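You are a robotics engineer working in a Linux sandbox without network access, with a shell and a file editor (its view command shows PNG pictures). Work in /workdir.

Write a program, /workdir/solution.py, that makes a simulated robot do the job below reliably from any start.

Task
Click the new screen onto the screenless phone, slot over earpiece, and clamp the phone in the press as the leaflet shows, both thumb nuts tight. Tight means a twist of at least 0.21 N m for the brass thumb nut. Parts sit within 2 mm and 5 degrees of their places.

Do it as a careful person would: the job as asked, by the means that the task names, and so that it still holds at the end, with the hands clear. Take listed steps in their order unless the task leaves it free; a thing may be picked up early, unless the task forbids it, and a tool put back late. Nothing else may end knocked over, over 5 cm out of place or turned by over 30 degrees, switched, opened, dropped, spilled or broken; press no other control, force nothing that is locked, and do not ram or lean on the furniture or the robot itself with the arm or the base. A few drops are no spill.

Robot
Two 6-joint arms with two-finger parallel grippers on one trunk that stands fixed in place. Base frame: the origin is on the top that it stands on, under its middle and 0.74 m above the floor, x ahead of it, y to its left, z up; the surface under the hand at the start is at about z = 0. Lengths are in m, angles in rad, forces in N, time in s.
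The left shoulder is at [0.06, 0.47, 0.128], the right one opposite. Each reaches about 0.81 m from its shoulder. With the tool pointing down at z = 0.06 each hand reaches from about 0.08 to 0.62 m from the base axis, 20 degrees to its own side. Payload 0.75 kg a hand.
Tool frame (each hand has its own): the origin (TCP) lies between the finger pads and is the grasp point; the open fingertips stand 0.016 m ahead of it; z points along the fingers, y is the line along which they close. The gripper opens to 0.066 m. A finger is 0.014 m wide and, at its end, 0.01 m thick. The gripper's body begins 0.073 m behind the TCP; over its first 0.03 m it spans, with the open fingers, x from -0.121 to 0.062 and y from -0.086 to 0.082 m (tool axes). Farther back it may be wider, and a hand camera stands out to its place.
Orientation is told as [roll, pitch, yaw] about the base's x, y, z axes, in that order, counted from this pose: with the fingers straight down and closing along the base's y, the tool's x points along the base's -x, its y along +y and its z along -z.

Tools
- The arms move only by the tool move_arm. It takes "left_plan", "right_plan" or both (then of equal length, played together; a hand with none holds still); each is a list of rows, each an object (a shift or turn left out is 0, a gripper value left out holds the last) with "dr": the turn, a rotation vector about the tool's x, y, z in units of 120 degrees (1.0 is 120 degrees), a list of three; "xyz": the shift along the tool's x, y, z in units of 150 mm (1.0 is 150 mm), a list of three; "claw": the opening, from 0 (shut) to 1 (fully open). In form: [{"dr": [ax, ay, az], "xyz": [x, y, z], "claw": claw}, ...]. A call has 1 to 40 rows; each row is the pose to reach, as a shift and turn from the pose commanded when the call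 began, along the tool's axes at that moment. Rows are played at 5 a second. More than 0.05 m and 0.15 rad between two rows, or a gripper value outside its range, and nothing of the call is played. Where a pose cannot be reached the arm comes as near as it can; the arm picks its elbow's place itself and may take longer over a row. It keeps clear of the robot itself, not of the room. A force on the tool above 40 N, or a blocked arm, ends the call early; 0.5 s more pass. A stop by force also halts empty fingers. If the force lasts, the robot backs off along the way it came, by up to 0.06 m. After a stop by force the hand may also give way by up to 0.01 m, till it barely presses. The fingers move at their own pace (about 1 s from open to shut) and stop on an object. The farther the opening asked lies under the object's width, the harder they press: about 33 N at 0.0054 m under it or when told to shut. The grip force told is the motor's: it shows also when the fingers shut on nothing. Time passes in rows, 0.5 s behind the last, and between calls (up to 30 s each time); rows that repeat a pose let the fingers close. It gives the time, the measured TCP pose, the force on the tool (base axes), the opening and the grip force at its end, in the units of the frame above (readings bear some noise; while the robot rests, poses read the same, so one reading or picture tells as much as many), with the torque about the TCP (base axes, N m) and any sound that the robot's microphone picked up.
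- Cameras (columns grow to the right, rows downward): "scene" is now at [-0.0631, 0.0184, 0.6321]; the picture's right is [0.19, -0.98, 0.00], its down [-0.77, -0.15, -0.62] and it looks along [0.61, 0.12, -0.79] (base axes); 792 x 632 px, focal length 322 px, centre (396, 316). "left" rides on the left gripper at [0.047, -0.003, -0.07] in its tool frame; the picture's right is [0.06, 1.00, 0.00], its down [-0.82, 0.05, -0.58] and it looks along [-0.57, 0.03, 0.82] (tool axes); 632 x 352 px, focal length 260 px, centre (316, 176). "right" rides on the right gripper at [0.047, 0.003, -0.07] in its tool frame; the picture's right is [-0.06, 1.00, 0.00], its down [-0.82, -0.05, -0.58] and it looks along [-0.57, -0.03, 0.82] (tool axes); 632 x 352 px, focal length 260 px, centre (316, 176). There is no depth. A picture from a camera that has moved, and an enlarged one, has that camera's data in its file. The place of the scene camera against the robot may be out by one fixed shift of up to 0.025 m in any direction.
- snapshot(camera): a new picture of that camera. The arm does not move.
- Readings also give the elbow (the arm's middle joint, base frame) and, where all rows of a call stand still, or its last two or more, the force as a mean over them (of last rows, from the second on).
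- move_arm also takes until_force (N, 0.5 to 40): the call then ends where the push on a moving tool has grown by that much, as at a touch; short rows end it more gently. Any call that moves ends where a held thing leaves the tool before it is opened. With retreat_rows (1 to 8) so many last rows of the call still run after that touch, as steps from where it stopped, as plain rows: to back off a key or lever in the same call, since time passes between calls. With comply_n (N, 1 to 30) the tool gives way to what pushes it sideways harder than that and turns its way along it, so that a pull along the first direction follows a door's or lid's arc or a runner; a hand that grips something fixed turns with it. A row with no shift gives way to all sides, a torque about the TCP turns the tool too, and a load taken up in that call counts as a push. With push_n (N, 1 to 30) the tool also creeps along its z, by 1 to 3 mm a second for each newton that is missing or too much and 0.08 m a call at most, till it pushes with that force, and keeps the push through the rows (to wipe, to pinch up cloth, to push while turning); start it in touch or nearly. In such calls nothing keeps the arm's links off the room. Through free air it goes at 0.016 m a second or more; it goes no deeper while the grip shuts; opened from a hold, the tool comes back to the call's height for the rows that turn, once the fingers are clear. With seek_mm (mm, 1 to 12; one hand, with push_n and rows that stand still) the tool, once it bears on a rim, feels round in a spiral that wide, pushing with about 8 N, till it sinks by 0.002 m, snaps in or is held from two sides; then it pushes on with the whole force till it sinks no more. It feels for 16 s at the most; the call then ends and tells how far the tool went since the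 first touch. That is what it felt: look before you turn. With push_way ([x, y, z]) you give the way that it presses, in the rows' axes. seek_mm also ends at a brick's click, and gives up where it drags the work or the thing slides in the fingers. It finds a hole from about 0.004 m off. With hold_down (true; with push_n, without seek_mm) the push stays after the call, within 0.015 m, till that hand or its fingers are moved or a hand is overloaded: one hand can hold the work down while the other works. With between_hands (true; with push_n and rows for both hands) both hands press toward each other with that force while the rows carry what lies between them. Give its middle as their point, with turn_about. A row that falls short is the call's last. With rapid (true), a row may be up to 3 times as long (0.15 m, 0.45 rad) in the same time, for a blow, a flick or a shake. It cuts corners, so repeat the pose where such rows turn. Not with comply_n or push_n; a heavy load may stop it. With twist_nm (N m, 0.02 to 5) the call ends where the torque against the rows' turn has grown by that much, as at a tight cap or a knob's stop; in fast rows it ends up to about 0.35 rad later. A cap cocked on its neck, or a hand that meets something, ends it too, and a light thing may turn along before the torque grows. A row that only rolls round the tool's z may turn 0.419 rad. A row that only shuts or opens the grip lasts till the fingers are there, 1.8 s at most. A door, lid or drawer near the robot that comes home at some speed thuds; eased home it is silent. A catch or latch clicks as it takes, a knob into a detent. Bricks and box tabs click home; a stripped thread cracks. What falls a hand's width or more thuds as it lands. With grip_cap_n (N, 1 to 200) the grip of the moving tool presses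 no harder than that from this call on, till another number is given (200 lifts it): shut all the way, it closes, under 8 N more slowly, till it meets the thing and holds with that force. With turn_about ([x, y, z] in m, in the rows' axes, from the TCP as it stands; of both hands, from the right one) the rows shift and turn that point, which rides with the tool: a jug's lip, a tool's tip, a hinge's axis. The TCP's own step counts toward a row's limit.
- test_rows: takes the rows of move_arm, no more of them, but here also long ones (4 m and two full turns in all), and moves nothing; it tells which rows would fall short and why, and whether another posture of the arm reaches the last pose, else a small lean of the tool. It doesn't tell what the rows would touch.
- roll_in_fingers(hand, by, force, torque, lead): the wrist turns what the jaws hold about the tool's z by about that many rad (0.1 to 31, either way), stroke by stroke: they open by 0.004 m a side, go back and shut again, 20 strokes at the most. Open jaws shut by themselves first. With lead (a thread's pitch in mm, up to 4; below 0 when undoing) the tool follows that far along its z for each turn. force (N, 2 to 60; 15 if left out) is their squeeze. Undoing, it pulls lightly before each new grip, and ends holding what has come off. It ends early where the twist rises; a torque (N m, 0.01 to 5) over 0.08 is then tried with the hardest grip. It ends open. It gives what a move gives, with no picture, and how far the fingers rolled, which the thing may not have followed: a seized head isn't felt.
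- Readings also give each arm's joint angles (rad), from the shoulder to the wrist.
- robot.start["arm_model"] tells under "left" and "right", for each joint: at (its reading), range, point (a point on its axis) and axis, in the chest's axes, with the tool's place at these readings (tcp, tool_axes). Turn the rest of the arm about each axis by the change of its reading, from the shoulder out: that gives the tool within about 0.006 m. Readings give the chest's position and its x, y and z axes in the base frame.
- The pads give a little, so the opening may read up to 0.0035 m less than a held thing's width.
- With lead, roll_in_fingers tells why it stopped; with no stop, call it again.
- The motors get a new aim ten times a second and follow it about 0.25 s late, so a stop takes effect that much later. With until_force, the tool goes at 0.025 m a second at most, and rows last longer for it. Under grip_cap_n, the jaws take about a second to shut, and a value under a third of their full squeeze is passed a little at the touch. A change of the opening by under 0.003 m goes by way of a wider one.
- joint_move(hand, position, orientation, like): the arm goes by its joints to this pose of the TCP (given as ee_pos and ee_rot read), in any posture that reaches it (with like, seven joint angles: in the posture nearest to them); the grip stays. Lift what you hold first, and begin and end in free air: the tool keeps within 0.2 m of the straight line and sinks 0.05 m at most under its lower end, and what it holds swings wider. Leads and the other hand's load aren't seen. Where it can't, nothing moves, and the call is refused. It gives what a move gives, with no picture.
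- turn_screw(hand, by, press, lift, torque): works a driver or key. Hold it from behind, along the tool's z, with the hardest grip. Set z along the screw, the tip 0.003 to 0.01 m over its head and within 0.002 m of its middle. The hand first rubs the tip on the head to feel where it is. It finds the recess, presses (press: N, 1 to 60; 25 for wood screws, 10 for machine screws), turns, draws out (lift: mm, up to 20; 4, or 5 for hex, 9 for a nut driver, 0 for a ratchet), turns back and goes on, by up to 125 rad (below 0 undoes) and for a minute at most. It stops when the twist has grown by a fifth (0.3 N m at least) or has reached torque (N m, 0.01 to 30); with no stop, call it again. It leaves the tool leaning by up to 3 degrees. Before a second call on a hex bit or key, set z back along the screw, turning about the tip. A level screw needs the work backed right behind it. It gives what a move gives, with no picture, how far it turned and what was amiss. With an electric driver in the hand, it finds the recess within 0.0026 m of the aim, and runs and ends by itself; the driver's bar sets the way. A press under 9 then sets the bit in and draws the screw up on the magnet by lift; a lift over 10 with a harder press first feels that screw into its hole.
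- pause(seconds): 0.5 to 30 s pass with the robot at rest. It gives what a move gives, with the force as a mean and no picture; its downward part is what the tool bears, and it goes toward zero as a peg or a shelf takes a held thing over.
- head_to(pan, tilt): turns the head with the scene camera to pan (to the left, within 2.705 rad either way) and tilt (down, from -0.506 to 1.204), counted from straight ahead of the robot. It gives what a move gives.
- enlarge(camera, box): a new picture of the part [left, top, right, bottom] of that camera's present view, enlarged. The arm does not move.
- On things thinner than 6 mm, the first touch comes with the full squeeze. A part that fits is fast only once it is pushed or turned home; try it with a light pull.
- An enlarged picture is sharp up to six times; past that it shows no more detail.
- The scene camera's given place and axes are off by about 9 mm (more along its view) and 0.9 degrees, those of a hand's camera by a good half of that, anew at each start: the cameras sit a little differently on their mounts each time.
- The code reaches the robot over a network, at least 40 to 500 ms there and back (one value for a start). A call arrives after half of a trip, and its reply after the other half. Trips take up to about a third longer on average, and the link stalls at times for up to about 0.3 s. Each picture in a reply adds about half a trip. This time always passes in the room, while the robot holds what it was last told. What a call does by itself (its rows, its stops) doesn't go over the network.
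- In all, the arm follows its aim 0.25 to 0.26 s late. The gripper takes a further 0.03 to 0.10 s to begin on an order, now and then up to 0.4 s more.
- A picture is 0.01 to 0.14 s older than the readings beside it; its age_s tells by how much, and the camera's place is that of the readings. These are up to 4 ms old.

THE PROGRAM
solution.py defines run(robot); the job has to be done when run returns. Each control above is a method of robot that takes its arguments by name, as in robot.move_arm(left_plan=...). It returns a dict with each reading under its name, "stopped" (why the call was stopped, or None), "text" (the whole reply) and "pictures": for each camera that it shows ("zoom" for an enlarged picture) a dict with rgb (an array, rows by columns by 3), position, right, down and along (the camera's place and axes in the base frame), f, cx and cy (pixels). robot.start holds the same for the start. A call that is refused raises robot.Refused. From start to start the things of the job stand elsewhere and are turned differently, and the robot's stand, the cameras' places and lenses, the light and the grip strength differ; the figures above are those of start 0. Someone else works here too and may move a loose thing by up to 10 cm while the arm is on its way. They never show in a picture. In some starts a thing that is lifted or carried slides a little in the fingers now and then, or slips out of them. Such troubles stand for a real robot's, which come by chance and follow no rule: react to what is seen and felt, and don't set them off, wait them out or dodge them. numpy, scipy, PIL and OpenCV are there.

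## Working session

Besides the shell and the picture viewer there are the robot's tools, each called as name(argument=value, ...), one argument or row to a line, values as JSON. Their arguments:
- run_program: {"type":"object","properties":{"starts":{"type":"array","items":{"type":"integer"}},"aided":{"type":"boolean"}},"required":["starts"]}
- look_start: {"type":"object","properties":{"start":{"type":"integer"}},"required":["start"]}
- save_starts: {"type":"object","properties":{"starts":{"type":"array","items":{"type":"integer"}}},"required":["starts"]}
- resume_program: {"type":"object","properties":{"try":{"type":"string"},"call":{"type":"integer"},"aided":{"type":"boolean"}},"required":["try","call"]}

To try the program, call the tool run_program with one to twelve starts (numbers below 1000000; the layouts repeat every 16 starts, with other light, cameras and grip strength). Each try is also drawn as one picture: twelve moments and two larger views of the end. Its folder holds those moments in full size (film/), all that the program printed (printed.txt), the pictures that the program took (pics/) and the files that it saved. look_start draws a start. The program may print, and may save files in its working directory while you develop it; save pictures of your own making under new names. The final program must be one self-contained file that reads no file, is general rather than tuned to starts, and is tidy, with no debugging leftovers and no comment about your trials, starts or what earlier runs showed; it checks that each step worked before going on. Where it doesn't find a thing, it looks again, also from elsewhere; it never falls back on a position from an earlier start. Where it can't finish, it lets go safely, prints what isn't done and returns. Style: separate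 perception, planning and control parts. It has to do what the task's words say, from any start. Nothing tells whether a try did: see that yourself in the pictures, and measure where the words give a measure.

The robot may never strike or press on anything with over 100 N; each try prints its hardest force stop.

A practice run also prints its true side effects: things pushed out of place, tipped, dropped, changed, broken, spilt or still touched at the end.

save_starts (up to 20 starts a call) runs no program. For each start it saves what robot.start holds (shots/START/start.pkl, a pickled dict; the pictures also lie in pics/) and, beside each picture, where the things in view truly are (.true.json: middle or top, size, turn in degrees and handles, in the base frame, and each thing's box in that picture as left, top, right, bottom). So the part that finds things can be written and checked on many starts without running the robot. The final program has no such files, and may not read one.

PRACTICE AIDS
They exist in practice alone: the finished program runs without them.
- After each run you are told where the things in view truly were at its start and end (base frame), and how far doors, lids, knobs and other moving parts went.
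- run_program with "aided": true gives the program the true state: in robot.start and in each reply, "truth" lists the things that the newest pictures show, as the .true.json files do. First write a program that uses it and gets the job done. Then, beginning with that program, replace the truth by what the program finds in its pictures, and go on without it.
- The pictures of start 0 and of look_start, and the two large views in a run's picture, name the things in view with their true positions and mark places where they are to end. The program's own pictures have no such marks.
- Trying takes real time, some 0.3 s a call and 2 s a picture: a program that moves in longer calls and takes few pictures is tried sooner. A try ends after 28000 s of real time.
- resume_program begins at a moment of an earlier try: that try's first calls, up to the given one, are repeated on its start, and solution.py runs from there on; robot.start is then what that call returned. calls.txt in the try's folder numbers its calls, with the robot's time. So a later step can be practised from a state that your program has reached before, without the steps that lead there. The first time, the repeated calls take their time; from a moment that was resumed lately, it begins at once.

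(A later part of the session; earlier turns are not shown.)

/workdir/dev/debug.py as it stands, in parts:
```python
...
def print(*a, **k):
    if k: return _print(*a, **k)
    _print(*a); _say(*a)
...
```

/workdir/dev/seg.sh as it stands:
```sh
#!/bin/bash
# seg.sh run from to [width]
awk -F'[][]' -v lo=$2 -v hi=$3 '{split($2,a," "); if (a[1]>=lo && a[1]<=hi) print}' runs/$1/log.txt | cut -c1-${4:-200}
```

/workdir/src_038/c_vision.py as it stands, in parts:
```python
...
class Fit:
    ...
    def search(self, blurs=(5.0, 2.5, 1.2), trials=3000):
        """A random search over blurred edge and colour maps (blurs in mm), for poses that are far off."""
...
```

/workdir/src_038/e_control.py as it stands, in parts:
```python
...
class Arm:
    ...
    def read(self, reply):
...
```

```bash
cd /workdir; dev/seg.sh 040_start117 0 40 200 | head -70; ls runs/040_start117 | grep fit_ | head -30;  cat dev/debug.py
```

```text
[  0    5s] left mount (-7.13 -1.56 0.10 | -0.29 -0.05 -0.03)
[  0    5s] right mount (-0.31 -4.85 -0.98 | 0.15 -0.02 0.22)
[  0    5s] === step 0 look at the bench
[  5   25s] find mould True (84.7 165.4 0.8 | 0.8 0.4 111.1) f.mould:1.00/228
[  6   30s] find plate True (347.8 257.3 11.9 | 0.4 0.7 67.9) f.plate:0.99/152
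[  8   43s] find pad True (273.6 289.7 8.9 | 0.5 0.2 68.1) f.pad:0.98/146
[  9   61s] find screen True (349.2 -296.9 17.6 | -0.5 -0.4 -83.1) f.screen:1.00/156
[ 10   71s] find phone True (266.4 -309.2 15.0 | -0.5 -0.4 -83.1) f.phone:1.00/222
[ 11   74s] find nut True (156.8 -65.2 0.6 | -0.5 0.2 -0.0) f.nut:1.00/81
[ 12   78s] find nut True (440.8 17.1 2.4 | -0.4 1.1 -0.0) f.nut:0.89/81
[ 12   78s]    press (298.4 -44.1 -1.3 | 0.1 -0.0 89.5)
[ 12   78s]    mould (84.7 165.4 6.7 | 1.4 -0.5 111.1)
[ 12   78s]    plate (348.3 257.4 14.0 | 0.0 0.0 67.9)
[ 12   78s]    pad (273.2 289.2 14.0 | 0.0 0.0 68.1)
[ 12   78s]    screen (349.7 -297.3 14.0 | 0.0 0.0 -83.1)
[ 12   78s]    phone (266.1 -308.9 14.0 | 0.0 0.0 -83.1)
[ 12   78s]    nut (157.9 -65.5 0.0 | 0.0 0.0 0.0)
[ 12   78s]    nut (441.7 17.1 0.0 | 0.0 0.0 0.0)
[ 13   83s]     l travel/get_ready 21 rows; at (298.7 85.2 159.7 | -0.1 0.2 -90.1) lag [ 0.5  5.9 -7.9 -0.4  6.5 -1.7] F [-0.4, 0.6, -0.9] Tz -0.02 gap 66.2
[ 14   98s] align  True {} hand moved (-0.01 0.01 3.71 | -1.72 -1.99 2.28) err (-0.01 0.01 3.71 | -1.72 -1.99 2.28)
[ 14   98s]        c.press:0.68/243 c.screen:0.76/156 c.phone:0.78/222 c.nut:0.75/81
[ 14   98s] === saved state 1 at call 14
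[ 14   98s] === step 1 put the mould on the studs
[ 14   98s] plan mould ('1.43', 'left', 'grasp', '(-0.2 0.0 14.5 | 0.0 -15.0 0.0)', 'goal', '(321.1 -33.5 14.0 | 0.0 0.0 -90.5)')
[ 15  106s]     l travel/pick 14 rows; at (108.9 177.6 81.2 | -1.3 -14.5 -68.6) lag [-2.8 -3.1  2.8 -3.8  1.9 -0.7] F [-1.4, 1.3, 0.3] Tz -0.02 gap 66.2
[ 16  109s] part mould True {} hand moved (-0.77 0.48 -11.18 | 1.40 -0.31 0.09) err (-0.55 -1.69 -8.91 | 1.73 -2.12 2.41)
[ 16  109s]        c.mould:0.90/99
[ 16  109s]        tip in part [-3.4   0.23 69.31]
[ 17  111s]     l go/pick 6 rows; at (108.5 175.7 38.2 | -1.7 -14.6 -68.5) lag [-3.5  4.  -0.1  5.8 -5.8 -7.5] F [-0.4, -1.0, -2.1] Tz -0.05 gap 66.2
[ 18  112s] part mould True {} hand moved (-0.04 -2.06 -1.18 | 0.28 0.07 0.30) err (-0.14 -4.05 -8.96 | 1.85 -1.97 2.64)
[ 18  112s]        c.mould:0.96/103
[ 18  112s]        tip in part [ 0.39 -1.96 16.43]
[ 19  113s]     l go/pick 6 rows; at (108.0 175.5 23.9 | -1.5 -14.5 -68.0) lag [-0.1 -5.4 -6.7  0.2 13.6  7.5] F [-1.3, 6.6, 10.8] Tz 0.14 gap 66.2
[ 20  114s]     l nudge/settle 3 rows; at (108.1 175.6 24.1 | -1.7 -14.7 -68.0) lag [ -2.1  -2.6 -10.6   5.   13.5  -0.7] F [-1.2, 2.7, 9.6] Tz 0.14 gap 66.2
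[ 21  116s]     l nudge/settle 3 rows; at (108.1 175.6 24.1 | -1.7 -14.7 -67.9) lag [ 0.3 -9.9 -0.1 -0.9  4.   9.2] F [-1.0, 7.6, 8.6] Tz 0.14 gap 66.2
[ 22  117s]     l nudge/settle 3 rows; at (108.1 175.6 24.1 | -1.7 -14.6 -67.9) lag [-0.4 -9.1 -1.4  1.7  6.3  5.8] F [-2.6, 7.7, 10.9] Tz 0.16 gap 66.2
[ 23  118s]     l grip/pick/attempt 1 rows; at (111.2 175.5 24.0 | -1.4 -14.9 -68.4) lag [-9.  -7.8 -0.3 -4.  -0.3 -7.4] F [2.3, 4.4, 4.3] Tz -0.08 gap 51.5
[ 24  124s]     l travel/carry 22 rows; at (238.5 -35.2 77.5 | 0.1 -15.3 -90.7) lag [ 1.   0.3  2.6 -0.3 -2.3 -3.4] F [0.0, -0.5, -1.0] Tz 0.0 gap 51.5
[ 25  126s] held mould True c.mould:0.92/99 moved (0.50 3.09 -0.33 | 0.62 -0.18 0.33) in hand (-5.9 0.1 -16.8 | 0.6 15.2 0.2)
[ 26  129s]     l go/bring_over 10 rows; at (321.3 -34.2 93.2 | -0.6 -15.0 -90.5) lag [-0.1 -0.6 -1.1 -2.2  3.5  2. ] F [-0.9, 1.3, -1.7] Tz -0.01 gap 51.5
[ 28  134s] stack mould True {} hand moved (-0.58 0.44 -0.09 | 1.05 0.20 -0.18) err (-1.61 -0.43 -1.72 | -0.12 -1.62 2.13)
[ 28  134s]        c.press:1.00/13 c.mould:0.91/99 f.press:0.71/159 f.mould:0.98/164
[ 28  134s]        part moved (0.18 0.01 -0.04 | 0.28 -0.03 0.05) in press (-0.0 -0.1 77.0 | -0.6 0.3 -180.0) in hand (-5.7 0.1 -16.9 | 0.9 15.1 0.3)
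[ 29  137s]     l go/bring_over 3 rows; at (321.9 -35.0 81.3 | -0.6 -15.1 -90.8) lag [ 0.3  2.8 -0.2 -2.7 -3.9 -4.4] F [0.4, -2.0, -0.1] Tz 0.01 gap 51.5
[ 31  140s] stack mould True {} hand moved (0.76 -0.60 0.31 | -0.15 0.15 -0.01) err (-0.82 -0.96 -1.46 | -0.31 -1.47 2.11)
[ 31  140s]        c.press:1.00/11 c.mould:0.94/99 f.press:0.62/143 f.mould:0.99/157
[ 31  140s]        part moved (-0.31 -0.06 0.05 | -0.23 0.02 -0.07) in press (0.6 0.0 64.5 | 0.3 0.2 179.7) in hand (-6.0 0.1 -16.7 | 0.7 15.2 0.2)
[ 32  142s]     l sink/enter 5 rows; at (321.9 -34.1 69.2 | -0.9 -14.1 -90.7) lag [-0.6  1.1 -3.  -1.3 -3.1  0.6] F [3.0, -4.1, 0.6] Tz 0.01 gap 51.5
[ 34  145s] stack mould True {} hand moved (-0.03 -0.56 0.17 | -0.08 0.10 -0.01) err (-0.75 -1.55 -1.27 | -0.39 -1.36 2.09)
[ 34  145s]        c.press:0.50/24 c.mould:0.84/99 f.press:0.64/137 f.mould:0.95/157
[ 34  145s]        part moved (0.23 0.01 -0.03 | -0.05 -0.23 0.04) in press (0.9 0.1 52.7 | -0.1 0.9 179.9) in hand (-5.8 0.1 -16.8 | 0.6 14.9 0.2)
[ 35  147s]     l go/slide_down 9 rows; at (321.7 -34.5 33.1 | -0.4 -14.9 -90.8) lag [-0.9 -1.9 -0.2 -0.8  1.4 -4.4] F [0.4, -0.4, -1.6] Tz 0.0 gap 51.5
[ 36  149s]     l grip/let_go/place 1 rows; at (321.0 -34.6 32.4 | -0.4 -15.2 -90.9) lag [ 0.1 -4.6  7.9  1.1 -7.8 -6.1] F [0.3, -1.3, 1.8] Tz -0.05 gap 58.2
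[ 37  150s]     l go/let_go 5 rows; at (321.2 -33.5 66.0 | -0.4 -14.8 -90.9) lag [-0.4  2.1 -0.  -3.4  3.7 -0.2] F [-2.9, 2.6, -0.7] Tz -0.05 gap 58.4
[ 39  153s] stack mould True {} hand moved (-0.06 -0.38 0.27 | 0.05 0.03 0.07) err (-0.78 -1.92 -1.07 | -0.37 -1.33 2.16)
[ 39  153s]        c.press:0.69/95 c.mould:0.95/96 f.press:0.72/225 f.mould:0.99/185
[ 39  153s]        part moved (0.09 -1.17 0.13 | -1.49 0.13 -0.10) in press (0.2 0.6 15.5 | -1.2 0.1 179.7) in hand (-13.5 0.1 -49.8 | -0.9 14.9 0.3)
[ 39  153s] === saved state 2 at call 39
[ 39  153s] === step 2 lay the phone in the mould
[ 39  154s] plan phone ('0.47', 'right', 'grasp', '(-4.0 0.0 11.3 | 0.0 0.0 180.0)', 'goal', '(320.6 -33.3 22.0 | 0.0 0.0 -90.8)')
[ 40  159s]     l travel/park 27 rows; at (297.5 469.8 218.6 | -0.1 -0.1 -0.0) lag [ 0.5 -9.2 12.   0.9 -4.6  0.4] F [-2.4, 0.1, -0.7] Tz -0.04 gap 58.4
  File "solution.py", line 2410, in run
    _say('=== step', k, name); step(); _save(job, k + 1)
                               ~~~~^^
  File "solution.py", line 2238, in tighten_nuts
    demand(self.clicked(), 'the screen has come loose')
    ~~~~~~^^^^^^^^^^^^^^^^^^^^^^^^^^^^^^^^^^^^^^^^^^^^^
  File "solution.py", line 773, in demand
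    raise Trouble(complaint)
<run_path>.Trouble: the screen has come loose
fit_005_find.jpg
fit_006_find.jpg
fit_008_find.jpg
fit_009_find.jpg
fit_010_find.jpg
fit_011_find.jpg
fit_012_find.jpg
fit_014_align.jpg
fit_016_part.jpg
fit_018_part.jpg
fit_025_held.jpg
fit_028_stack.jpg
fit_031_stack.jpg
fit_034_stack.jpg
fit_039_stack.jpg
fit_043_part.jpg
fit_045_part.jpg
fit_051_held.jpg
fit_054_stack.jpg
fit_057_stack.jpg
fit_060_stack.jpg
fit_063_stack.jpg
fit_067_stack.jpg
fit_070_stack.jpg
fit_073_stack.jpg
fit_077_stack.jpg
fit_079_part.jpg
fit_081_part.jpg
fit_085_held.jpg
fit_088_stack.jpg


# ---- development only ----
import pickle as _pickle, time as _time, os as _os, traceback as _tb, sys as _sys
import warnings as _w; _w.simplefilter('ignore', UserWarning)
np.set_printoptions(precision=2, suppress=True, linewidth=200)
_n = {'calls': 0, 'pic': 0, 't0': _time.time()}
_log = []
_pics = []
def _say(*a):
    with open('log.txt', 'a') as f: print('[%3d %4.0fs]' % (_n['calls'], _time.time() - _n['t0']), *a, file=f)
_print = print
def print(*a, **k):
    if k: return _print(*a, **k)
    _print(*a); _say(*a)
def _p(T):
    r = Rotation.from_matrix(T[:3, :3]).as_euler('xyz', degrees=True)
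    return '(%.1f %.1f %.1f | %.1f %.1f %.1f)' % (*(T[:3, 3] * 1e3), *r)
def _d(v):
    return '(%.2f %.2f %.2f | %.2f %.2f %.2f)' % (*(v[:3] * 1e3), *(v[3:] / DEG))
class _Robot:
    def __init__(s, r): s._r = r; s.start = r.start; s.Refused = r.Refused
    def __getattr__(s, k):
        if k.startswith('_'): raise AttributeError(k)
        f = getattr(s._r, k)
        def g(**kw):
            out = f(**kw); _n['calls'] += 1
            t = out.get('text', '')
            if k in ('snapshot', 'enlarge'): _pics.append(out); del _pics[:-2]
            extra = [l for l in t.split('\n') if not l.startswith(('clock', 'left_', 'right_', 'chest', 'head pan', 'left joints allow', 'right joints allow', 'stops so far'))]
            if out.get('stopped') or out.get('heard') or (k not in ('snapshot', 'enlarge') and any(extra)): _say('   ', k, 'stopped:', out.get('stopped'), extra)
            return out
        return g
def _draw(fit, tag):
    views = []
    for v, _ in fit.pairs:
        if v not in views: views.append(v)
    ims = []
    for v in views:
        im = cv2.resize(np.clip(v.rgb[:, :, ::-1], 0, 255).astype(np.uint8), None, fx=1.5, fy=1.5, interpolation=cv2.INTER_CUBIC)
        for s in fit.sights:
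            if s.view is v:
                good = (s.trust > 0) & (np.abs(s.misses()) < np.maximum(0.9, 0.35 * s.per_mm))
                for p, g in zip(s.pixels, good):
                    q = (p + 0.5) * 1.5 - 0.5
                    cv2.circle(im, (int(q[0] * 16), int(q[1] * 16)), 16, (255, 255, 0) if g else (255, 0, 255), -1, cv2.LINE_AA, 4)
        ims.append(im)
    w = max(i.shape[1] for i in ims)
    cv2.imwrite('fit_%03d_%s.jpg' % (_n['calls'], tag), np.vstack([np.pad(i, ((0, 0), (0, w - i.shape[1]), (0, 0))) for i in ims]), [1, 88])
_last = {}
def _wrap(cls, name, after=None, before=None):
    f = getattr(cls, name)
    def g(self, *a, **k):
        b = before(self, *a, **k) if before else None
        out = f(self, *a, **k)
        if after: after(self, out, b, *a, **k)
        return out
    setattr(cls, name, g)
_wrap(Fit, 'refine', lambda s, o, b, *a, **k: _last.update(fit=s))
def _agree(fit):
    return ' '.join('%s%s:%.2f/%d' % ('c.' if s.view.camera.parent else 'f.', s.body.name, s.agreement(), len(s.edges)) for s in fit.sights if len(s.edges) >= 8)
def _sight_before(s, arm, *a, **k):
    part = a[0] if a else None
    return arm.hand.world.copy(), (part.local.copy() if part else None)
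def _sight_after(tag):
    def f(s, out, b, arm, *a, **k):
        fit = _last['fit']; _draw(fit, tag); part = a[0] if a else None
        _say(tag, part.name if part else '', out, k, 'hand moved', _d(between(b[0], arm.hand.world)), 'err', _d(arm.error.at(arm.q)))
        _say('      ', _agree(fit))
        if tag == 'nut': _say('       nut in press', _p(inv(s.press.world) @ part.world), 'moved', _d(between(b[1], part.local)))
        if tag == 'stack':
            _say('       part moved', _d(between(b[1], part.local)), 'in press', _p(inv(s.press.world) @ part.world), 'in hand', _p(DOWN @ inv(arm.hand.world) @ part.world))
            far = [v for v, _ in fit.pairs if v.camera is s.scene]; close = [v for v, _ in fit.pairs if v.camera is not s.scene]
            if far and out and False:
                T0 = part.world.copy(); f2 = Fit([(far[0], part)] + [(far[0], x) for x in s.stack if x is not part], {part: spread(20, 20, 5, 5 if part.shape.symmetry else .01), s.scene: spread(5, 5, 1, 1)}, s.blockers()).refine((1, .8, .5, .5))
                _say('       scene-only shift (base)', (part.world - T0)[:3, 3] * 1e3, 'rot', between(T0, part.world)[3:] / DEG); f2.undo()
        if tag == 'part':
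            _say('       tip in part', apply(inv(part.world) @ arm.hand.world, FINGER_TIP) * 1e3)
    return f
_wrap(Bench, 'sight_part', _sight_after('part'), _sight_before)
_wrap(Bench, 'sight_stack', _sight_after('stack'), _sight_before)
_wrap(Bench, 'sight_nut', _sight_after('nut'), _sight_before)
_wrap(Bench, 'align_with_arm', _sight_after('align'), _sight_before)
_wrap(Bench, 'find', lambda s, o, b, part, *a, **k: (_draw(_last['fit'], 'find') if o is not None else 0, _say('find', part.name, o is not None, _p(part.world), _agree(_last['fit']))))
_wrap(Bench, 'survey', lambda s, o, b: [_say('  ', x.name, _p(x.world)) for x in s.known])
def _played(s, out, b, aims, claw=None, **k):
    _log.append((s.side, _n['calls'], _sys._getframe(2).f_code.co_name, np.array(aims), s.q.copy(), s.bias.copy(), s.reply[s.side + '_force']))
    _say('   ', s.side[0], '/'.join(_sys._getframe(i).f_code.co_name for i in (2, 3, 4, 5) if _sys._getframe(i).f_code.co_name not in ('g', 'follow', '_dropping_play')), len(aims), 'rows; at', _p(s.hand.world @ DOWN), 'lag', np.round((s.q - s.aim - s.sag(s.q)) * 1e3, 1), 'F', s.reply[s.side + '_force'], 'Tz', s.reply[s.side + '_torque'][2], 'gap %.1f' % (s.gap * 1e3))
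_wrap(Arm, 'play', _played)
_wrap(Planner, 'best', lambda s, o, b, part, *a, **k: _say('plan', part.name, None if o is None else ('%.2f' % o.cost, o.arm.side, 'grasp', _p(o.grasp @ DOWN), 'goal', _p(o.goal))))
_wrap(Turner, 'twist', lambda s, o, b, arm: _say('      twist %.2f wound %.3f lag %.3f Tz %.2f' % (o, arm.wound, arm.roll_lag, arm.reply[arm.side + '_torque'][2])))
_wrap(Turner, 'turn_on', lambda s, o, b, nut, *a, **k: _say('TURN', s.bench.nuts.index(nut), a, '%.2f' % o, 'z %.2f' % (nut.world[2, 3] * 1e3)))
def _save(job, k):
    robots = [(o, o.robot) for o in [job, job.bench] + job.arms]
    for o, _ in robots: o.robot = None
    keep = job.bench.overview._maps; job.bench.overview._maps = {}
    for a in job.arms:
        a.reply = {x: y for x, y in a.reply.items() if x != 'pictures'}
        for v, _ in a.finger_views: v._maps = {}
    class P(_pickle.Pickler):
        def reducer_override(s, o):
            if isinstance(o, type) and o.__name__ in globals() and globals()[o.__name__] is o and o.__module__ == Job.__module__: return eval, (o.__name__,)
            return NotImplemented
    with open('state_%d.pkl' % k, 'wb') as f: P(f).dump(job)
    for o, r in robots: o.robot = r
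    _say('=== saved state', k, 'at call', _n['calls'])
def _keep_before(s, arm, part, wide=False, *a):
    if wide and part.rides_on(arm.hand) and not a and part.name == 'nut':
        _save(_last['job'], 1000 + _n['calls']); return 1000 + _n['calls']
def _keep_after(s, out, b, arm, part, *a):
    if b: _pickle.dump(([{'pictures': p['pictures']} for p in _pics], arm.side, arm.hand.world, part.world), open('pics_%d.pkl' % b, 'wb'))
_wrap(Bench, 'sight_held', lambda s, o, b, arm, part: (_draw(_last['fit'], 'held'), _say('held', part.name, o, _agree(_last['fit']), 'moved', _d(between(b[1], part.local)), 'in hand', _p(DOWN @ part.local))), _sight_before)
def _load(path, robot):
    class U(_pickle.Unpickler):
        def find_class(s, m, n):
            if n == 'eval': return lambda x: globals()[x]
            return super().find_class(m, n)
    job = U(open(path, 'rb')).load()
    for o in [job, job.bench] + job.arms: o.robot = robot
    return job
def run(robot):
    robot = _Robot(robot); first = 0
    if RESUME:
        job = _load('/workdir/runs/%s/state_%d.pkl' % RESUME[:2], robot); first = RESUME[1]; _n['calls'] = RESUME[2]
        job.planner = Planner(job.bench, job.arms)
        for n in job.bench.nuts: n.shape = nut_shape()
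        if not hasattr(job, 'sounds'):
            job.sounds = ['snap']
            for a in job.arms: a.sounds = job.sounds; a.load = 0.0; a.hand.shape = gripper_shape()
            for n in job.bench.nuts: n.shape = nut_shape()
        for a in job.arms: a.chain.clockwise = -np.sign(a.chain.axes[ROLL, 2])
        job.handler = Handler(job.arms, job.bench, job.planner)
        job.turner = Turner(job.bench, job.planner, job.handler)
    else:
        job = Job(robot)
        for a in job.arms: _say(a.side, 'mount', _d(between(a.mount, a.camera.local)))
    _last['job'] = job
    try:
        if 'experiment' in globals(): first = experiment(job)
        if first is None: return
        for k, (name, step) in enumerate(job.steps()):
            if k < first or k > LAST: continue
            _say('=== step', k, name); step(); _save(job, k + 1)
        if LAST > 50: job.withdraw()
    except Trouble:
        print(_tb.format_exc()); job.withdraw()
    except Exception:
        print(_tb.format_exc())
    finally:
        print('SOUNDS', job.sounds, 'calls', _n['calls'], 'real %.0f' % (_time.time() - _n['t0']))
        _pickle.dump(_log, open('log.pkl', 'wb'))
```

View /workdir/runs/040_start117/fit_039_stack.jpg

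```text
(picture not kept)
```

```bash
cd /workdir; for r in runs/040_* runs/039* runs/038* runs/036*; do echo $r; grep -E "\]    (press|mould) " $r/log.txt | cut -c1-80 | tr '\n' ' '; grep -A1 "align " $r/log.txt | tail -1 | cut -c1-140; grep -A2 "stack mould" $r/log.txt | tail -2 | cut -c1-200 | tr '\n' ' '; echo; done
```

```text
runs/040_start104
[ 11   71s]    press (261.7 6.2 -0.5 | -0.1 -0.1 89.4) [ 11   71s]    mould (147.8 48.3 -0.0 | 0.0 0.0 79.6) [ 13   84s]        c.press:0.86/239 c.mould:0.99/126 c.screen:0.95/156 c.phone:0.83/222 c.nut:0.91/23 c.nut:0.85/34
[ 36  138s]        c.press:0.80/100 c.mould:0.98/101 f.press:0.75/230 f.mould:0.97/179 [ 36  138s]        part moved (-0.19 -0.77 -0.40 | -0.84 0.41 -0.59) in press (-0.1 0.4 14.1 | -0.8 0.1 179.8) in hand (-4.3 -0.1 -52.1 | -1.1 -0.2 0.5) 
runs/040_start108
[ 11   77s]    press (283.6 28.7 0.6 | 0.0 -0.1 90.4) [ 11   77s]    mould (194.8 297.6 10.1 | -9.8 -2.1 62.7) [ 13   89s]        c.press:0.90/240 c.screen:0.97/156 c.phone:0.78/222 c.nut:0.93/90 c.nut:0.91/85
[ 37  151s]        c.press:0.94/96 c.mould:0.98/97 f.press:0.89/231 f.mould:0.99/190 [ 37  151s]        part moved (-0.05 -0.66 0.44 | -0.15 0.15 -0.34) in press (0.2 0.6 13.8 | -0.1 0.0 179.9) in hand (-5.6 -0.4 -51.7 | 0.1 0.4 0.1) 
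runs/040_start112
[ 11   67s]    press (331.9 79.6 0.3 | 0.1 -0.1 89.4) [ 11   67s]    mould (183.1 273.1 9.0 | 0.3 -4.6 42.4) [ 13   77s]        c.press:0.88/233 c.screen:0.91/97 c.phone:0.80/153 c.nut:0.84/91
[ 35  130s]        c.press:0.89/103 c.mould:0.96/96 f.press:0.95/230 f.mould:1.00/187 [ 35  130s]        part moved (-0.26 -0.30 0.23 | -0.24 0.21 -0.08) in press (-0.3 0.5 13.9 | -0.2 0.1 179.9) in hand (-4.3 -0.0 -49.1 | -0.2 0.2 -0.1) 
runs/040_start113
[ 11   74s]    press (325.2 3.4 -0.2 | 0.2 -0.0 89.9) [ 11   74s]    mould (191.4 62.0 0.0 | 0.0 0.0 131.4) [ 13   85s]        c.press:0.88/233 c.mould:0.99/170 c.screen:0.94/156 c.phone:0.87/222 c.nut:0.98/84
[ 40  144s]        c.press:0.91/101 c.mould:0.99/96 f.press:0.86/231 f.mould:0.97/190 [ 40  144s]        part moved (-0.31 -0.35 -0.27 | -0.52 0.23 0.12) in press (-0.6 0.5 14.0 | -0.3 0.1 180.0) in hand (-3.6 -1.3 -50.9 | -1.1 -0.1 -0.5) 
runs/040_start114
[ 12   74s]    press (260.1 -78.8 -0.3 | 0.2 -0.0 90.0) [ 12   74s]    mould (202.1 -18.9 12.9 | -9.4 3.7 112.2) [ 14   86s]        c.press:0.85/220 c.mould:0.97/205 c.screen:0.73/136 c.phone:0.80/147 c.nut:0.55/42
[ 39  142s]        c.press:0.93/99 c.mould:0.98/96 f.press:0.90/230 f.mould:0.97/174 [ 39  142s]        part moved (-0.17 0.67 -0.25 | 0.51 0.10 0.21) in press (0.7 0.4 14.0 | 0.3 0.0 0.2) in hand (-5.1 0.3 -52.5 | 0.3 0.4 -0.2) 
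runs/040_start115
[ 13   88s]    press (300.7 160.6 0.4 | 0.1 0.0 90.4) [ 13   88s]    mould (55.8 222.3 0.0 | 0.0 0.0 68.0) [ 15   97s]        c.press:0.84/241 c.mould:0.95/77 c.screen:0.79/156 c.phone:0.77/222 c.nut:0.73/31
[ 38  148s]        c.press:0.79/99 c.mould:0.96/95 f.press:0.89/234 f.mould:0.98/180 [ 38  148s]        part moved (0.15 -0.29 0.27 | -0.16 -0.17 0.17) in press (-0.0 -0.7 13.8 | -0.3 0.0 180.0) in hand (-5.0 -0.8 -50.6 | -0.4 -1.0 -0.0) 
runs/040_start116
[ 15  111s]    press (322.4 155.8 0.6 | 0.2 -0.0 89.0) [ 15  111s]    mould (131.2 183.0 0.0 | 0.0 0.0 9.1) [ 17  120s]        c.press:0.91/233 c.mould:0.99/91 c.screen:0.92/156 c.phone:0.77/222 c.nut:0.98/80 c.nut:0.94/56
[ 41  174s]        c.press:0.94/97 c.mould:0.98/98 f.press:0.88/233 f.mould:0.96/182 [ 41  174s]        part moved (-0.12 -0.10 0.45 | -0.27 -0.00 0.01) in press (-0.7 -0.5 13.8 | -0.2 -0.0 -179.9) in hand (-4.3 -3.1 -50.9 | -0.8 0.0 -0.1) 
runs/040_start117
[ 12   78s]    press (298.4 -44.1 -1.3 | 0.1 -0.0 89.5) [ 12   78s]    mould (84.7 165.4 6.7 | 1.4 -0.5 111.1) [ 14   98s]        c.press:0.68/243 c.screen:0.76/156 c.phone:0.78/222 c.nut:0.75/81
[ 39  153s]        c.press:0.69/95 c.mould:0.95/96 f.press:0.72/225 f.mould:0.99/185 [ 39  153s]        part moved (0.09 -1.17 0.13 | -1.49 0.13 -0.10) in press (0.2 0.6 15.5 | -1.2 0.1 179.7) in hand (-13.5 0.1 -49.8 | -0.9 14.9 0.3) 
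runs/039_start14

runs/038_start11
[ 10   65s]    press (315.5 -30.1 -0.5 | 0.2 -0.1 89.5) [ 12   76s]        c.press:0.76/237 c.screen:0.93/156 c.phone:0.79/222
[ 63  235s]        c.press:0.91/103 c.mould:0.96/96 f.press:0.88/231 f.mould:0.99/191 [ 63  235s]        part moved (-0.12 0.57 -0.59 | 0.43 -0.17 -0.04) in press (0.7 0.7 13.9 | 0.5 0.0 -0.1) in hand (-2.9 0.2 -50.9 | 0.9 -0.4 -0.1) 
runs/038_start13
[  9   66s]    press (285.3 8.4 0.3 | 0.1 -0.1 89.2) [  9   66s]    mould (101.9 230.5 12.1 | -3.4 -3.7 29.0) [ 11   78s]        c.press:0.81/240 c.screen:0.85/156 c.phone:0.72/222
[ 34  151s]        c.press:0.85/98 c.mould:0.96/98 f.press:0.87/231 f.mould:0.98/189 [ 34  151s]        part moved (0.09 -0.06 0.14 | -0.27 0.14 -0.22) in press (0.2 -0.1 13.8 | -0.1 0.1 179.8) in hand (-4.5 -2.3 -51.2 | -0.9 0.5 -0.5) 
runs/038_start14
[ 12   74s]    press (316.8 -52.9 -0.3 | 0.2 -0.1 90.1) [ 12   74s]    mould (198.9 209.6 10.9 | -1.8 -4.1 41.9) [ 14   85s]        c.press:0.90/240 c.screen:0.75/156 c.phone:0.79/222 c.nut:0.91/81 c.nut:0.66/80
[ 40  157s]        c.press:0.94/98 c.mould:0.97/94 f.press:0.86/230 f.mould:0.98/182 [ 40  157s]        part moved (-0.50 -0.13 -0.37 | -0.69 0.25 0.01) in press (-0.1 -0.1 13.9 | -0.4 -0.0 180.0) in hand (-15.5 -1.7 -51.9 | -1.2 15.4 0.1) 
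runs/038_start15
[ 10   66s]    press (319.9 73.5 -0.6 | 0.2 -0.1 89.5) [ 10   66s]    mould (187.6 328.4 11.7 | -1.8 -4.3 34.4) [ 12   78s]        c.press:0.94/233 c.screen:0.93/150 c.phone:0.81/222 c.nut:0.66/12
[ 34  145s]        c.press:0.90/100 c.mould:0.96/99 f.press:0.86/229 f.mould:0.99/184 [ 34  145s]        part moved (-0.03 -0.47 -0.61 | -0.66 0.02 -0.22) in press (-0.5 0.0 14.0 | -0.3 0.1 179.8) in hand (-4.0 0.8 -51.8 | -0.6 -0.5 0.3) 
runs/036_start10
[ 12   46s]    press (309.1 80.4 -0.7 | 0.1 0.1 90.9) [ 12   46s]    mould (242.7 202.3 8.4 | -18.2 -0.4 4.5) [ 14   55s]        c.press:0.79/198 c.mould:0.96/160 c.screen:0.92/89 c.phone:0.85/165 c.nut:0.90/89 c.nut:0.87/48
[ 55  160s]        c.press:0.79/99 c.mould:0.98/98 f.press:0.86/231 f.mould:1.00/187 [ 55  160s]        part moved (0.15 -0.02 -0.83 | 0.43 0.02 -0.36) in press (-0.7 -0.4 13.9 | 0.5 0.0 179.7) in hand (-2.6 0.3 -50.2 | 0.5 -0.8 -0.5) 
runs/036_start9
[ 14   63s]    press (309.9 -25.7 0.0 | 0.3 -0.1 89.9) [ 14   63s]    mould (198.5 290.1 11.1 | -2.9 -3.9 34.6) [ 16   72s]        c.press:0.89/241 c.screen:0.92/152 c.phone:0.87/220 c.nut:0.97/81
[ 62  199s]        c.press:0.88/104 c.mould:0.98/96 f.press:0.89/231 f.mould:0.99/191 [ 62  199s]        part moved (0.30 -0.20 -0.27 | 0.69 -0.35 -0.05) in press (-0.0 -0.6 13.7 | 0.4 -0.2 0.1) in hand (-5.4 4.2 -52.7 | 3.8 -0.8 -0.0) 
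```

```bash
cd /workdir; for r in 040_start108 040_start104 040_start113; do echo "#### $r"; grep -n -E "heard|TURN|=== step [78]|Trying" runs/$r/log.txt | cut -c1-100 | head -0; python3 - <<EOF
import re
L=open('runs/$r/log.txt').read().split('\n')
for i,l in enumerate(L):
    if 'heard' in l:
        nxt=[x for x in L[i+1:i+3] if 'twist' in x or ' rows' in x]
        s=' '.join(re.sub(r'lag \[.*?\]','',x[12:]).strip() for x in nxt)
        print(l[:11], re.findall('heard: [a-z, ]*',l), re.sub(r'\s+',' ',s)[:210])
    elif 'TURN' in l or '=== step' in l or 'Trying' in l: print(l[:60])
EOF
done
```

```text
#### 040_start108
[  0    3s] === step 0 look at the bench
[ 13   89s] === step 1 put the mould on the studs
[ 37  151s] === step 2 lay the phone in the mould
[ 60  214s] === step 3 lay the screen on the phone
[ 81  261s] === step 4 click the screen on
[ 86  272s] ['heard: snap'] r sink/press_on 5 rows; at (270.1 13.8 45.4 | 0.3 0.2 90.0) F [-1.7, -3.6, 7.9] Tz 0.02 gap 0.2 r go/press_on 6 rows; at (271.2 14.3 75.5 | -0.2 -0.2 90.4) F [0.4, 2.0, -0.4] Tz 0.03 gap 0.2
[ 89  278s] === step 5 lay the pad on
[113  338s] === step 6 lay the plate on
[135  395s] === step 7 run the nuts down
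[208  612s] ['heard: pop'] l roll_to/spin/run_down 12 rows; at (269.7 95.2 67.6 | 0.3 0.4 165.6) F [0.6, 0.4, -0.2] Tz 0.09 gap 28.9 l roll_to/spin/run_down 7 rows; at (270.0 94.7 68.5 | -0.3 -0.4 -64.4) F [-0.7, 1.2, -0.6] Tz 0.02 gap 3
[277  794s] === step 8 tighten the nuts
[282  803s] TURN 1 (0.4, False) 0.03 z 47.83
[293  826s] TURN 0 (0.8, False) 0.07 z 47.83
[303  850s] TURN 1 (0.8, False) 0.01 z 47.83
[316  881s] TURN 0 (0.8, False) 0.38 z 47.83
[326  907s] TURN 1 (0.8, False) 0.10 z 47.83
[337  937s] TURN 0 (0.8, False) 0.38 z 47.83
[347  964s] TURN 1 (0.8, False) 0.51 z 47.83
[358  992s] TURN 0 (0.8, False) 0.36 z 47.83
[358  992s] Trying again: the screen has come loose.
[365 1009s] ['heard: snap'] r grip/take_hold/spin 1 rows; at (271.5 -72.7 70.1 | 0.0 0.0 26.2) F [0.1, 0.0, 0.6] Tz 0.02 gap 28.6
[366 1012s] ['heard: pop'] r roll_to/spin/loosen 3 rows; at (271.4 -72.5 70.0 | 0.1 -0.2 94.1) F [-1.0, 1.4, 0.3] Tz -0.08 gap 28.6 r roll_to/spin/loosen 3 rows; at (271.4 -72.7 70.2 | -0.1 -0.0 60.9) F [0.1, -1.8, -0.6] Tz 0.02 gap 37.6
[397 1086s] TURN 0 (0.4, False) 0.05 z 48.31
[408 1111s] TURN 1 (0.8, False) 0.00 z 48.30
[418 1136s] TURN 0 (0.8, False) 0.05 z 48.31
[428 1158s] TURN 1 (0.8, False) 0.06 z 48.30
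[438 1179s] TURN 0 (0.8, False) 0.16 z 48.31
[448 1200s] TURN 1 (0.8, False) 0.05 z 48.30
[459 1221s] TURN 0 (0.8, False) 0.37 z 48.31
[471 1248s] TURN 1 (0.8, False) 0.48 z 48.30
[481 1270s] TURN 0 (0.8, False) 0.52 z 48.31
[481 1270s] Trying again: the screen has come loose.
[521 1381s] TURN 0 (0.4, False) 0.07 z 48.78
[531 1404s] TURN 1 (0.8, False) 0.04 z 48.78
[541 1431s] TURN 0 (0.8, False) 0.08 z 48.78
[551 1460s] TURN 1 (0.8, False) 0.04 z 48.78
[561 1485s] TURN 0 (0.8, False) 0.12 z 48.78
[571 1510s] TURN 1 (0.8, False) 0.09 z 48.78
[581 1534s] TURN 0 (0.8, False) 0.41 z 48.78
[592 1555s] TURN 1 (0.8, False) 0.51 z 48.78
[602 1579s] TURN 0 (0.8, False) 0.51 z 48.78
    _say('=== step', k, name); step(); _save(job, k + 1)
#### 040_start104
[  0    2s] === step 0 look at the bench
[ 13   84s] === step 1 put the mould on the studs
[ 36  138s] === step 2 lay the phone in the mould
[ 62  195s] === step 3 lay the screen on the phone
[103  267s] Trying again: the fingers missed the screen.
[120  324s] Trying again: the fingers missed the screen.
[199  686s] === step 4 click the screen on
[204  698s] ['heard: snap'] r sink/press_on 5 rows; at (261.8 8.9 45.2 | 0.4 0.7 88.4) F [-2.2, -3.6, 7.5] Tz 0.0 gap 0.0
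[205  700s] ['heard: pop'] r go/press_on 6 rows; at (262.6 9.4 75.7 | 0.2 0.3 88.5) F [-1.9, -2.9, -0.5] Tz 0.0 gap 0.0
[212  715s] ['heard: snap'] r sink/press_on 5 rows; at (262.3 -26.7 45.0 | 0.2 0.6 88.8) F [-0.9, -3.2, 10.3] Tz 0.03 gap 0.0
[213  717s] ['heard: pop'] r go/press_on 6 rows; at (261.5 -25.4 74.8 | 0.1 0.3 88.9) F [-1.6, -2.2, -0.7] Tz 0.01 gap 0.0
[222  741s] ['heard: snap'] l sink/press_on 5 rows; at (262.5 38.6 45.0 | -0.1 0.3 -90.9) F [-1.6, 3.2, 11.7] Tz -0.02 gap 0.0 l go/press_on 6 rows; at (263.6 37.4 73.2 | 0.0 0.2 -90.8) F [1.2, -1.7, -0.4] Tz -0.02 gap 0.0
[225  747s] === step 5 lay the pad on
[254  812s] === step 6 lay the plate on
[277  865s] === step 7 run the nuts down
[392 1160s] === step 8 tighten the nuts
[397 1167s] TURN 1 (0.4, False) 0.04 z 47.83
[407 1185s] TURN 0 (0.8, False) 0.05 z 47.83
[418 1204s] TURN 1 (0.8, False) 0.02 z 47.83
[429 1224s] TURN 0 (0.8, False) 0.04 z 47.83
[439 1246s] ['heard: pop'] r roll_to/turn_on 1 rows; at (262.8 -75.8 69.9 | -0.1 0.5 35.9) F [-0.1, 0.7, 0.0] Tz 0.05 gap 29.0 twist 0.02 wound 0.394 lag 0.006 Tz 0.05
[440 1248s] TURN 1 (0.8, False) 0.02 z 47.83
[449 1265s] ['heard: snap'] l roll_to/turn_on 1 rows; at (264.6 91.9 68.8 | -0.3 0.2 -80.5) F [-0.1, -1.3, 0.4] Tz 0.08 gap 28.4 twist 0.07 wound 0.386 lag 0.014 Tz 0.08
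[450 1267s] TURN 0 (0.8, False) 0.07 z 47.83
[459 1284s] ['heard: pop'] r roll_to/turn_on 1 rows; at (262.9 -76.0 69.7 | 0.1 0.1 51.2) F [2.2, 1.7, -0.8] Tz 0.04 gap 28.3 twist 0.06 wound 0.125 lag 0.015 Tz 0.04
[461 1287s] TURN 1 (0.8, False) 0.05 z 47.83
[470 1309s] ['heard: snap'] l roll_to/turn_on 1 rows; at (265.1 90.2 69.5 | -0.2 -0.1 -79.2) F [0.2, -3.9, 0.7] Tz 0.21 gap 28.8 twist 0.24 wound 0.362 lag 0.038 Tz 0.21
[479 1325s] TURN 0 (0.8, False) 0.26 z 47.83
[493 1357s] TURN 1 (0.8, False) 0.38 z 47.83
[502 1380s] TURN 0 (0.8, False) 0.35 z 47.83
[513 1405s] TURN 1 (0.8, True) 0.36 z 47.83
#### 040_start113
[  0    5s] === step 0 look at the bench
[ 13   85s] === step 1 put the mould on the studs
[ 40  144s] === step 2 lay the phone in the mould
[ 64  201s] === step 3 lay the screen on the phone
[ 83  243s] === step 4 click the screen on
[ 90  261s] ['heard: snap'] l sink/press_on 5 rows; at (319.7 5.8 45.2 | -0.2 -4.5 -89.6) F [-3.8, 6.9, 8.1] Tz 0.0 gap 0.0
[ 91  263s] ['heard: pop'] l go/press_on 6 rows; at (320.0 5.9 78.0 | 0.1 -4.9 -89.4) F [-1.6, 2.2, -0.5] Tz -0.02 gap 0.0
[100  283s] ['heard: snap'] r sink/press_on 5 rows; at (318.8 -22.7 45.1 | 0.2 0.3 90.3) F [-2.8, -4.0, 6.5] Tz 0.05 gap 0.0 r go/press_on 6 rows; at (320.1 -23.5 74.0 | 0.0 0.2 90.2) F [2.4, 3.4, 0.7] Tz -0.03 gap 0.0
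[103  288s] === step 5 lay the pad on
[127  344s] === step 6 lay the plate on
[149  399s] === step 7 run the nuts down
[263  728s] === step 8 tighten the nuts
[270  738s] TURN 1 (0.4, False) 0.07 z 47.83
[280  757s] TURN 0 (0.8, False) 0.02 z 47.84
[291  777s] TURN 1 (0.8, False) 0.03 z 47.83
[301  801s] TURN 0 (0.8, False) 0.03 z 47.84
[311  824s] TURN 1 (0.8, False) 0.05 z 47.83
[321  846s] TURN 0 (0.8, False) 0.06 z 47.84
[338  885s] TURN 1 (0.8, False) 0.43 z 47.83
[347  908s] TURN 0 (0.8, False) 0.35 z 47.84
[361  939s] TURN 1 (0.8, False) 0.50 z 47.83
```

```bash
cd /workdir; python3 - <<'EOF'
import re,glob
for f in sorted(glob.glob('runs/*/log.txt')):
    L=open(f).read().split('\n'); step=None; ev=[]; scr=[]
    for i,l in enumerate(L):
        m=re.search(r'=== step (\d)',l)
        if m: step=m.group(1)
        m=re.search(r"heard: ([a-z, ]*)",l)
        if m: ev.append(step and step+':'+m.group(1).replace(' ',''))
        if 'stack screen True' in l and step in ('3','4'):
            scr.append((step,re.search(r'in press (\(.*?\))',L[i+2]).group(1)))
        if 'stack phone True' in l and step=='2': ph=re.search(r'in press (\(.*?\))',L[i+2]).group(1)
    if ev and scr:
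        a=[s for k,s in scr if k=='3']; b=[s for k,s in scr if k=='4']
        print(f.split('/')[1], 'ph',ph,'laid',a[-1:] ,'clicked',b[-1:], ' '.join(str(e) for e in ev)[:150])
    elif ev: print(f.split('/')[1], ' '.join(str(e) for e in ev)[:200])
EOF
python3 - <<'EOF'
import re
L=open('/workdir/runs/040_start117/log.txt').read().split('\n')
for i,l in enumerate(L):
    if 'heard' in l:
        nxt=[x for x in L[i+1:i+3] if x[:4]==l[:4] and ('twist' in x or ' rows' in x)]
        s=' '.join(re.sub(r'lag \[.*?\]','',x[12:]).strip() for x in nxt)
        print(l[:11], re.findall('heard: [a-z, ]*',l), re.sub(r'\s+',' ',s)[:170])
EOF
```

```text
035_start12 ph (-0.6 -0.1 21.6 | -0.6 0.4 -179.7) laid ['(-0.5 -0.0 28.5 | 0.2 0.6 -179.7)'] clicked ['(-0.6 0.1 27.6 | 0.2 0.7 -179.7)'] 4:snap
036_start10 ph (-0.7 -0.2 21.9 | 0.1 0.1 179.7) laid ['(-0.7 -0.8 28.8 | 0.8 0.0 179.5)'] clicked ['(-0.9 -0.6 27.6 | 0.9 0.2 179.6)'] 4:snap
036_start9 ph (-0.6 -0.7 21.8 | -0.6 0.3 -179.6) laid ['(-0.9 -0.8 28.7 | -0.0 0.2 179.9)'] clicked ['(-0.9 -0.7 27.6 | 0.0 0.3 -179.9)'] 4:snap 7:pop
038_start11 ph (0.4 0.7 21.8 | -0.7 0.2 -179.9) laid ['(0.7 0.7 28.9 | -0.1 0.1 180.0)'] clicked ['(0.5 0.9 27.8 | -0.1 0.2 -179.9)'] 4:snap
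038_start13 ph (-0.9 0.8 21.7 | -0.4 0.3 -179.9) laid ['(-1.0 1.0 29.1 | 0.1 0.1 -179.7)'] clicked ['(-1.0 1.1 27.8 | 0.2 0.4 -179.4)'] 4:snap 7:pop 7:snap 8:pop 8:snap 8:pop 8:snap
038_start14 ph (-0.6 -0.0 21.9 | -0.6 0.2 -180.0) laid ['(-0.6 0.4 29.2 | -0.0 -0.1 179.9)'] clicked ['(-0.4 0.2 28.1 | -0.1 0.0 -180.0)'] 4:snap 8:pop 8:snap 8:pop 8:snap 8:pop 8:snap
038_start15 ph (-0.9 0.0 22.0 | -0.5 0.1 179.9) laid ['(-0.5 0.1 28.8 | -0.0 0.2 179.8)'] clicked ['(-1.1 0.4 28.0 | -0.1 0.3 179.8)'] 4:snap 7:pop 7:snap
040_start104 ph (-1.8 0.6 23.2 | -0.8 -1.0 -179.8) laid ['(-1.3 1.3 28.9 | -0.3 0.4 179.1)'] clicked ['(-1.3 1.0 27.6 | -0.4 -0.0 179.8)'] 4:snap 4:pop 4:snap 4:pop 4:snap 8:pop 8:snap 8:pop 8:snap
040_start108 ph (-0.1 0.5 21.8 | -0.4 0.1 179.9) laid ['(-0.3 0.3 28.8 | 0.2 0.3 179.8)'] clicked ['(-0.2 0.6 27.7 | 0.2 0.3 179.9)'] 4:snap 7:pop 8:snap 8:pop
040_start112 ph (0.3 0.5 21.9 | -0.4 0.1 179.8) laid ['(0.4 0.4 28.6 | 0.1 0.3 179.9)'] clicked ['(0.2 1.1 28.3 | 0.1 0.3 179.9)'] 4:snap
040_start113 ph (-1.0 0.6 21.7 | -0.6 0.2 -179.9) laid ['(-0.8 0.7 29.4 | -0.1 -0.2 -179.5)'] clicked ['(-0.9 0.4 27.6 | -0.0 0.2 -179.6)'] 4:snap 4:pop 4:snap
040_start114 ph (0.6 0.5 21.9 | -0.5 0.2 -179.8) laid ['(1.1 0.8 29.0 | 0.1 0.0 -179.9)'] clicked ['(0.9 0.9 28.2 | -0.2 -0.2 179.9)'] 4:snap
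040_start115 ph (0.6 -0.6 21.8 | -0.4 -0.0 179.8) laid ['(0.1 -0.5 28.5 | 0.1 0.1 179.9)'] clicked ['(0.3 -0.7 27.2 | 0.2 0.0 179.9)'] 4:snap
040_start116 ph (-0.7 -0.6 21.8 | -0.4 -0.0 -179.8) laid ['(-1.2 -0.8 28.6 | 0.1 0.1 -179.8)'] clicked ['(-0.9 -0.6 27.4 | 0.2 0.2 -179.7)'] 4:snap
040_start117 ph (-0.6 0.4 24.0 | -1.2 -0.6 -179.6) laid ['(-0.2 0.8 30.4 | -0.2 -0.2 -179.6)'] clicked ['(-0.2 0.6 28.9 | -0.8 -0.1 -179.7)'] 4:snap 6:pop 6:snap 6:pop 6:snap 6:pop 6:snap 6:pop 6:snap 7:pop 8:snap 8:pop 8:snap 8:pop 8:snap 8:pop 8:snap 8:pop 8:snap 8:pop 8:snap 8:pop 8:snap 
[103  281s] ['heard: snap'] r sink/press_on 5 rows; at (320.8 -32.3 45.0 | 0.2 0.5 89.7) F [-2.0, -3.1, 8.0] Tz 0.01 gap 0.0
[621 1395s] ['heard: pop'] r sink/press_on 5 rows; at (322.9 -32.0 62.0 | 0.2 0.3 89.2) F [-1.1, -2.7, 4.4] Tz 0.02 gap 0.0
[622 1399s] ['heard: snap'] r sink/press_on 5 rows; at (323.1 -31.8 61.9 | 0.3 0.4 89.2) F [-3.9, -5.0, 15.2] Tz -0.06 gap 0.0
[640 1447s] ['heard: pop'] r sink/press_on 5 rows; at (324.0 -31.4 61.1 | 0.3 0.4 89.5) F [-6.5, -8.0, 16.9] Tz -0.01 gap 0.0
[641 1450s] ['heard: snap'] r go/press_on 6 rows; at (324.3 -30.7 93.3 | -0.0 -0.1 89.1) F [1.0, 2.1, 0.5] Tz 0.04 gap 0.0
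[716 1588s] ['heard: pop'] r sink/press_on 5 rows; at (324.4 -28.5 62.1 | 0.9 0.9 89.7) F [-5.3, -7.2, 21.5] Tz 0.03 gap 0.1
[717 1590s] ['heard: snap'] r go/press_on 6 rows; at (322.1 -30.3 90.3 | 0.1 0.2 89.2) F [1.6, 3.5, -0.3] Tz -0.01 gap 0.1
[820 1820s] ['heard: pop'] r sink/press_on 5 rows; at (322.1 -18.6 61.9 | 0.8 0.6 90.2) F [-6.3, -10.8, 15.7] Tz -0.01 gap 0.0
[822 1827s] ['heard: snap'] r go/press_on 6 rows; at (322.5 -18.5 86.8 | 0.4 0.3 90.0) F [2.5, 3.2, -0.1] Tz 0.01 gap 0.0
[1154 2717s ['heard: pop'] l roll_to/spin/run_down 6 rows; at (321.1 49.8 68.4 | 0.4 0.3 -60.5) F [0.7, 0.5, -0.8] Tz -0.03 gap 37.7
[1189 2788s ['heard: snap'] r grip/take_hold/turn_on 1 rows; at (319.4 -116.0 70.6 | -0.8 -0.7 69.7) F [0.5, 0.4, 0.0] Tz 0.01 gap 28.9
[1190 2790s ['heard: pop'] r roll_to/turn_on 1 rows; at (321.0 -116.2 70.4 | -0.1 -0.3 54.9) F [-1.3, -1.9, -0.7] Tz 0.05 gap 28.9 twist 0.05 wound -0.141 lag 0.011 Tz 0.05
[1259 2941s ['heard: snap'] l roll_to/turn_on 1 rows; at (321.4 51.5 66.8 | -0.6 0.5 -65.0) F [-1.5, 0.6, 0.9] Tz 0.01 gap 28.6
[1260 2943s ['heard: pop'] l grip/turn_on 1 rows; at (321.6 51.5 67.0 | -0.6 0.5 -65.0) F [-0.1, 0.6, -1.6] Tz 0.01 gap 37.6
[1283 3001s ['heard: snap'] l roll_to/spin/loosen 3 rows; at (320.7 51.7 69.1 | -0.1 -0.5 -26.4) F [0.5, 0.2, 4.6] Tz 0.04 gap 28.3
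[1284 3003s ['heard: pop'] l roll_to/spin/loosen 3 rows; at (320.9 50.9 69.2 | -0.0 -0.5 -59.8) F [-1.6, 2.6, -0.7] Tz -0.06 gap 38.5 l travel/park 23 rows; at (298.4 469.3 220.1 | -0.2 -0.0 0.1) F
[1307 3049s ['heard: snap'] l roll_to/turn_on 1 rows; at (322.0 52.5 67.5 | -0.6 -0.0 -81.8) F [0.3, 0.6, -0.5] Tz 0.04 gap 28.9 twist 0.05 wound 0.387 lag 0.013 Tz 0.04
[1308 3050s ['heard: pop'] l grip/turn_on 1 rows; at (322.4 52.7 67.6 | -0.5 -0.1 -82.5) F [1.4, -1.5, 0.0] Tz 0.02 gap 38.1
[1326 3089s ['heard: snap'] l grip/take_hold/turn_on 1 rows; at (322.1 51.0 69.8 | -0.0 -0.2 -37.2) F [-2.7, 2.4, -0.6] Tz 0.0 gap 28.5
[1327 3091s ['heard: pop'] l roll_to/turn_on 1 rows; at (322.3 50.5 69.8 | -0.2 -0.1 -51.5) F [-0.6, -0.7, -0.4] Tz 0.07 gap 28.6 twist 0.07 wound -0.144 lag 0.014 Tz 0.07
[1367 3176s ['heard: snap'] r roll_to/turn_on 1 rows; at (321.7 -116.2 68.4 | -0.4 1.4 28.3) F [-0.2, -2.1, -0.4] Tz 0.47 gap 28.5 twist 0.45 wound 0.324 lag 0.056 Tz 0.47
[1368 3177s ['heard: pop'] r roll_to/turn_on 1 rows; at (321.7 -116.2 68.3 | -0.3 1.4 28.2) F [-0.7, -0.3, -0.1] Tz 0.0 gap 28.5 r grip/turn_on 1 rows; at (322.4 -116.3 68.4 | -0.2 1.4 28.2) F [-0.
[1408 3262s ['heard: snap'] r grip/take_hold/spin 1 rows; at (323.1 -116.3 70.3 | -0.9 1.5 12.3) F [-0.3, -0.8, -0.1] Tz 0.04 gap 28.4
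[1409 3264s ['heard: pop'] r roll_to/spin/loosen 3 rows; at (318.7 -115.7 70.5 | -0.6 0.0 80.8) F [-0.1, 0.3, -0.5] Tz -0.05 gap 28.2
[1472 3393s ['heard: snap'] l roll_to/turn_on 1 rows; at (322.5 52.0 67.8 | -0.4 -0.2 -87.7) F [0.3, -0.3, -2.4] Tz 0.03 gap 28.6
[1473 3396s ['heard: pop'] l grip/turn_on 1 rows; at (322.2 52.2 68.1 | -0.4 -0.1 -87.7) F [-1.0, 1.3, -1.4] Tz 0.0 gap 38.3
[1483 3415s ['heard: snap'] r roll_to/turn_on 1 rows; at (322.2 -116.1 69.6 | 0.1 1.6 34.8) F [1.3, 1.3, 2.2] Tz 0.08 gap 28.5 twist 0.09 wound 0.203 lag 0.017 Tz 0.08
[1484 3416s ['heard: pop'] r roll_to/turn_on 1 rows; at (322.3 -116.0 69.7 | -0.1 1.7 31.4) F [-0.4, -1.3, -0.4] Tz 0.26 gap 28.3 twist 0.26 wound 0.264 lag 0.036 Tz 0.26
[1486 3420s ['heard: snap'] r roll_to/turn_on 1 rows; at (322.3 -116.1 69.7 | -0.3 1.8 28.0) F [0.7, 1.0, 4.4] Tz 0.0 gap 28.3
[1487 3422s ['heard: pop'] r grip/turn_on 1 rows; at (322.5 -115.9 69.7 | -0.2 1.7 28.0) F [-0.1, 1.0, 0.6] Tz -0.04 gap 38.1
```

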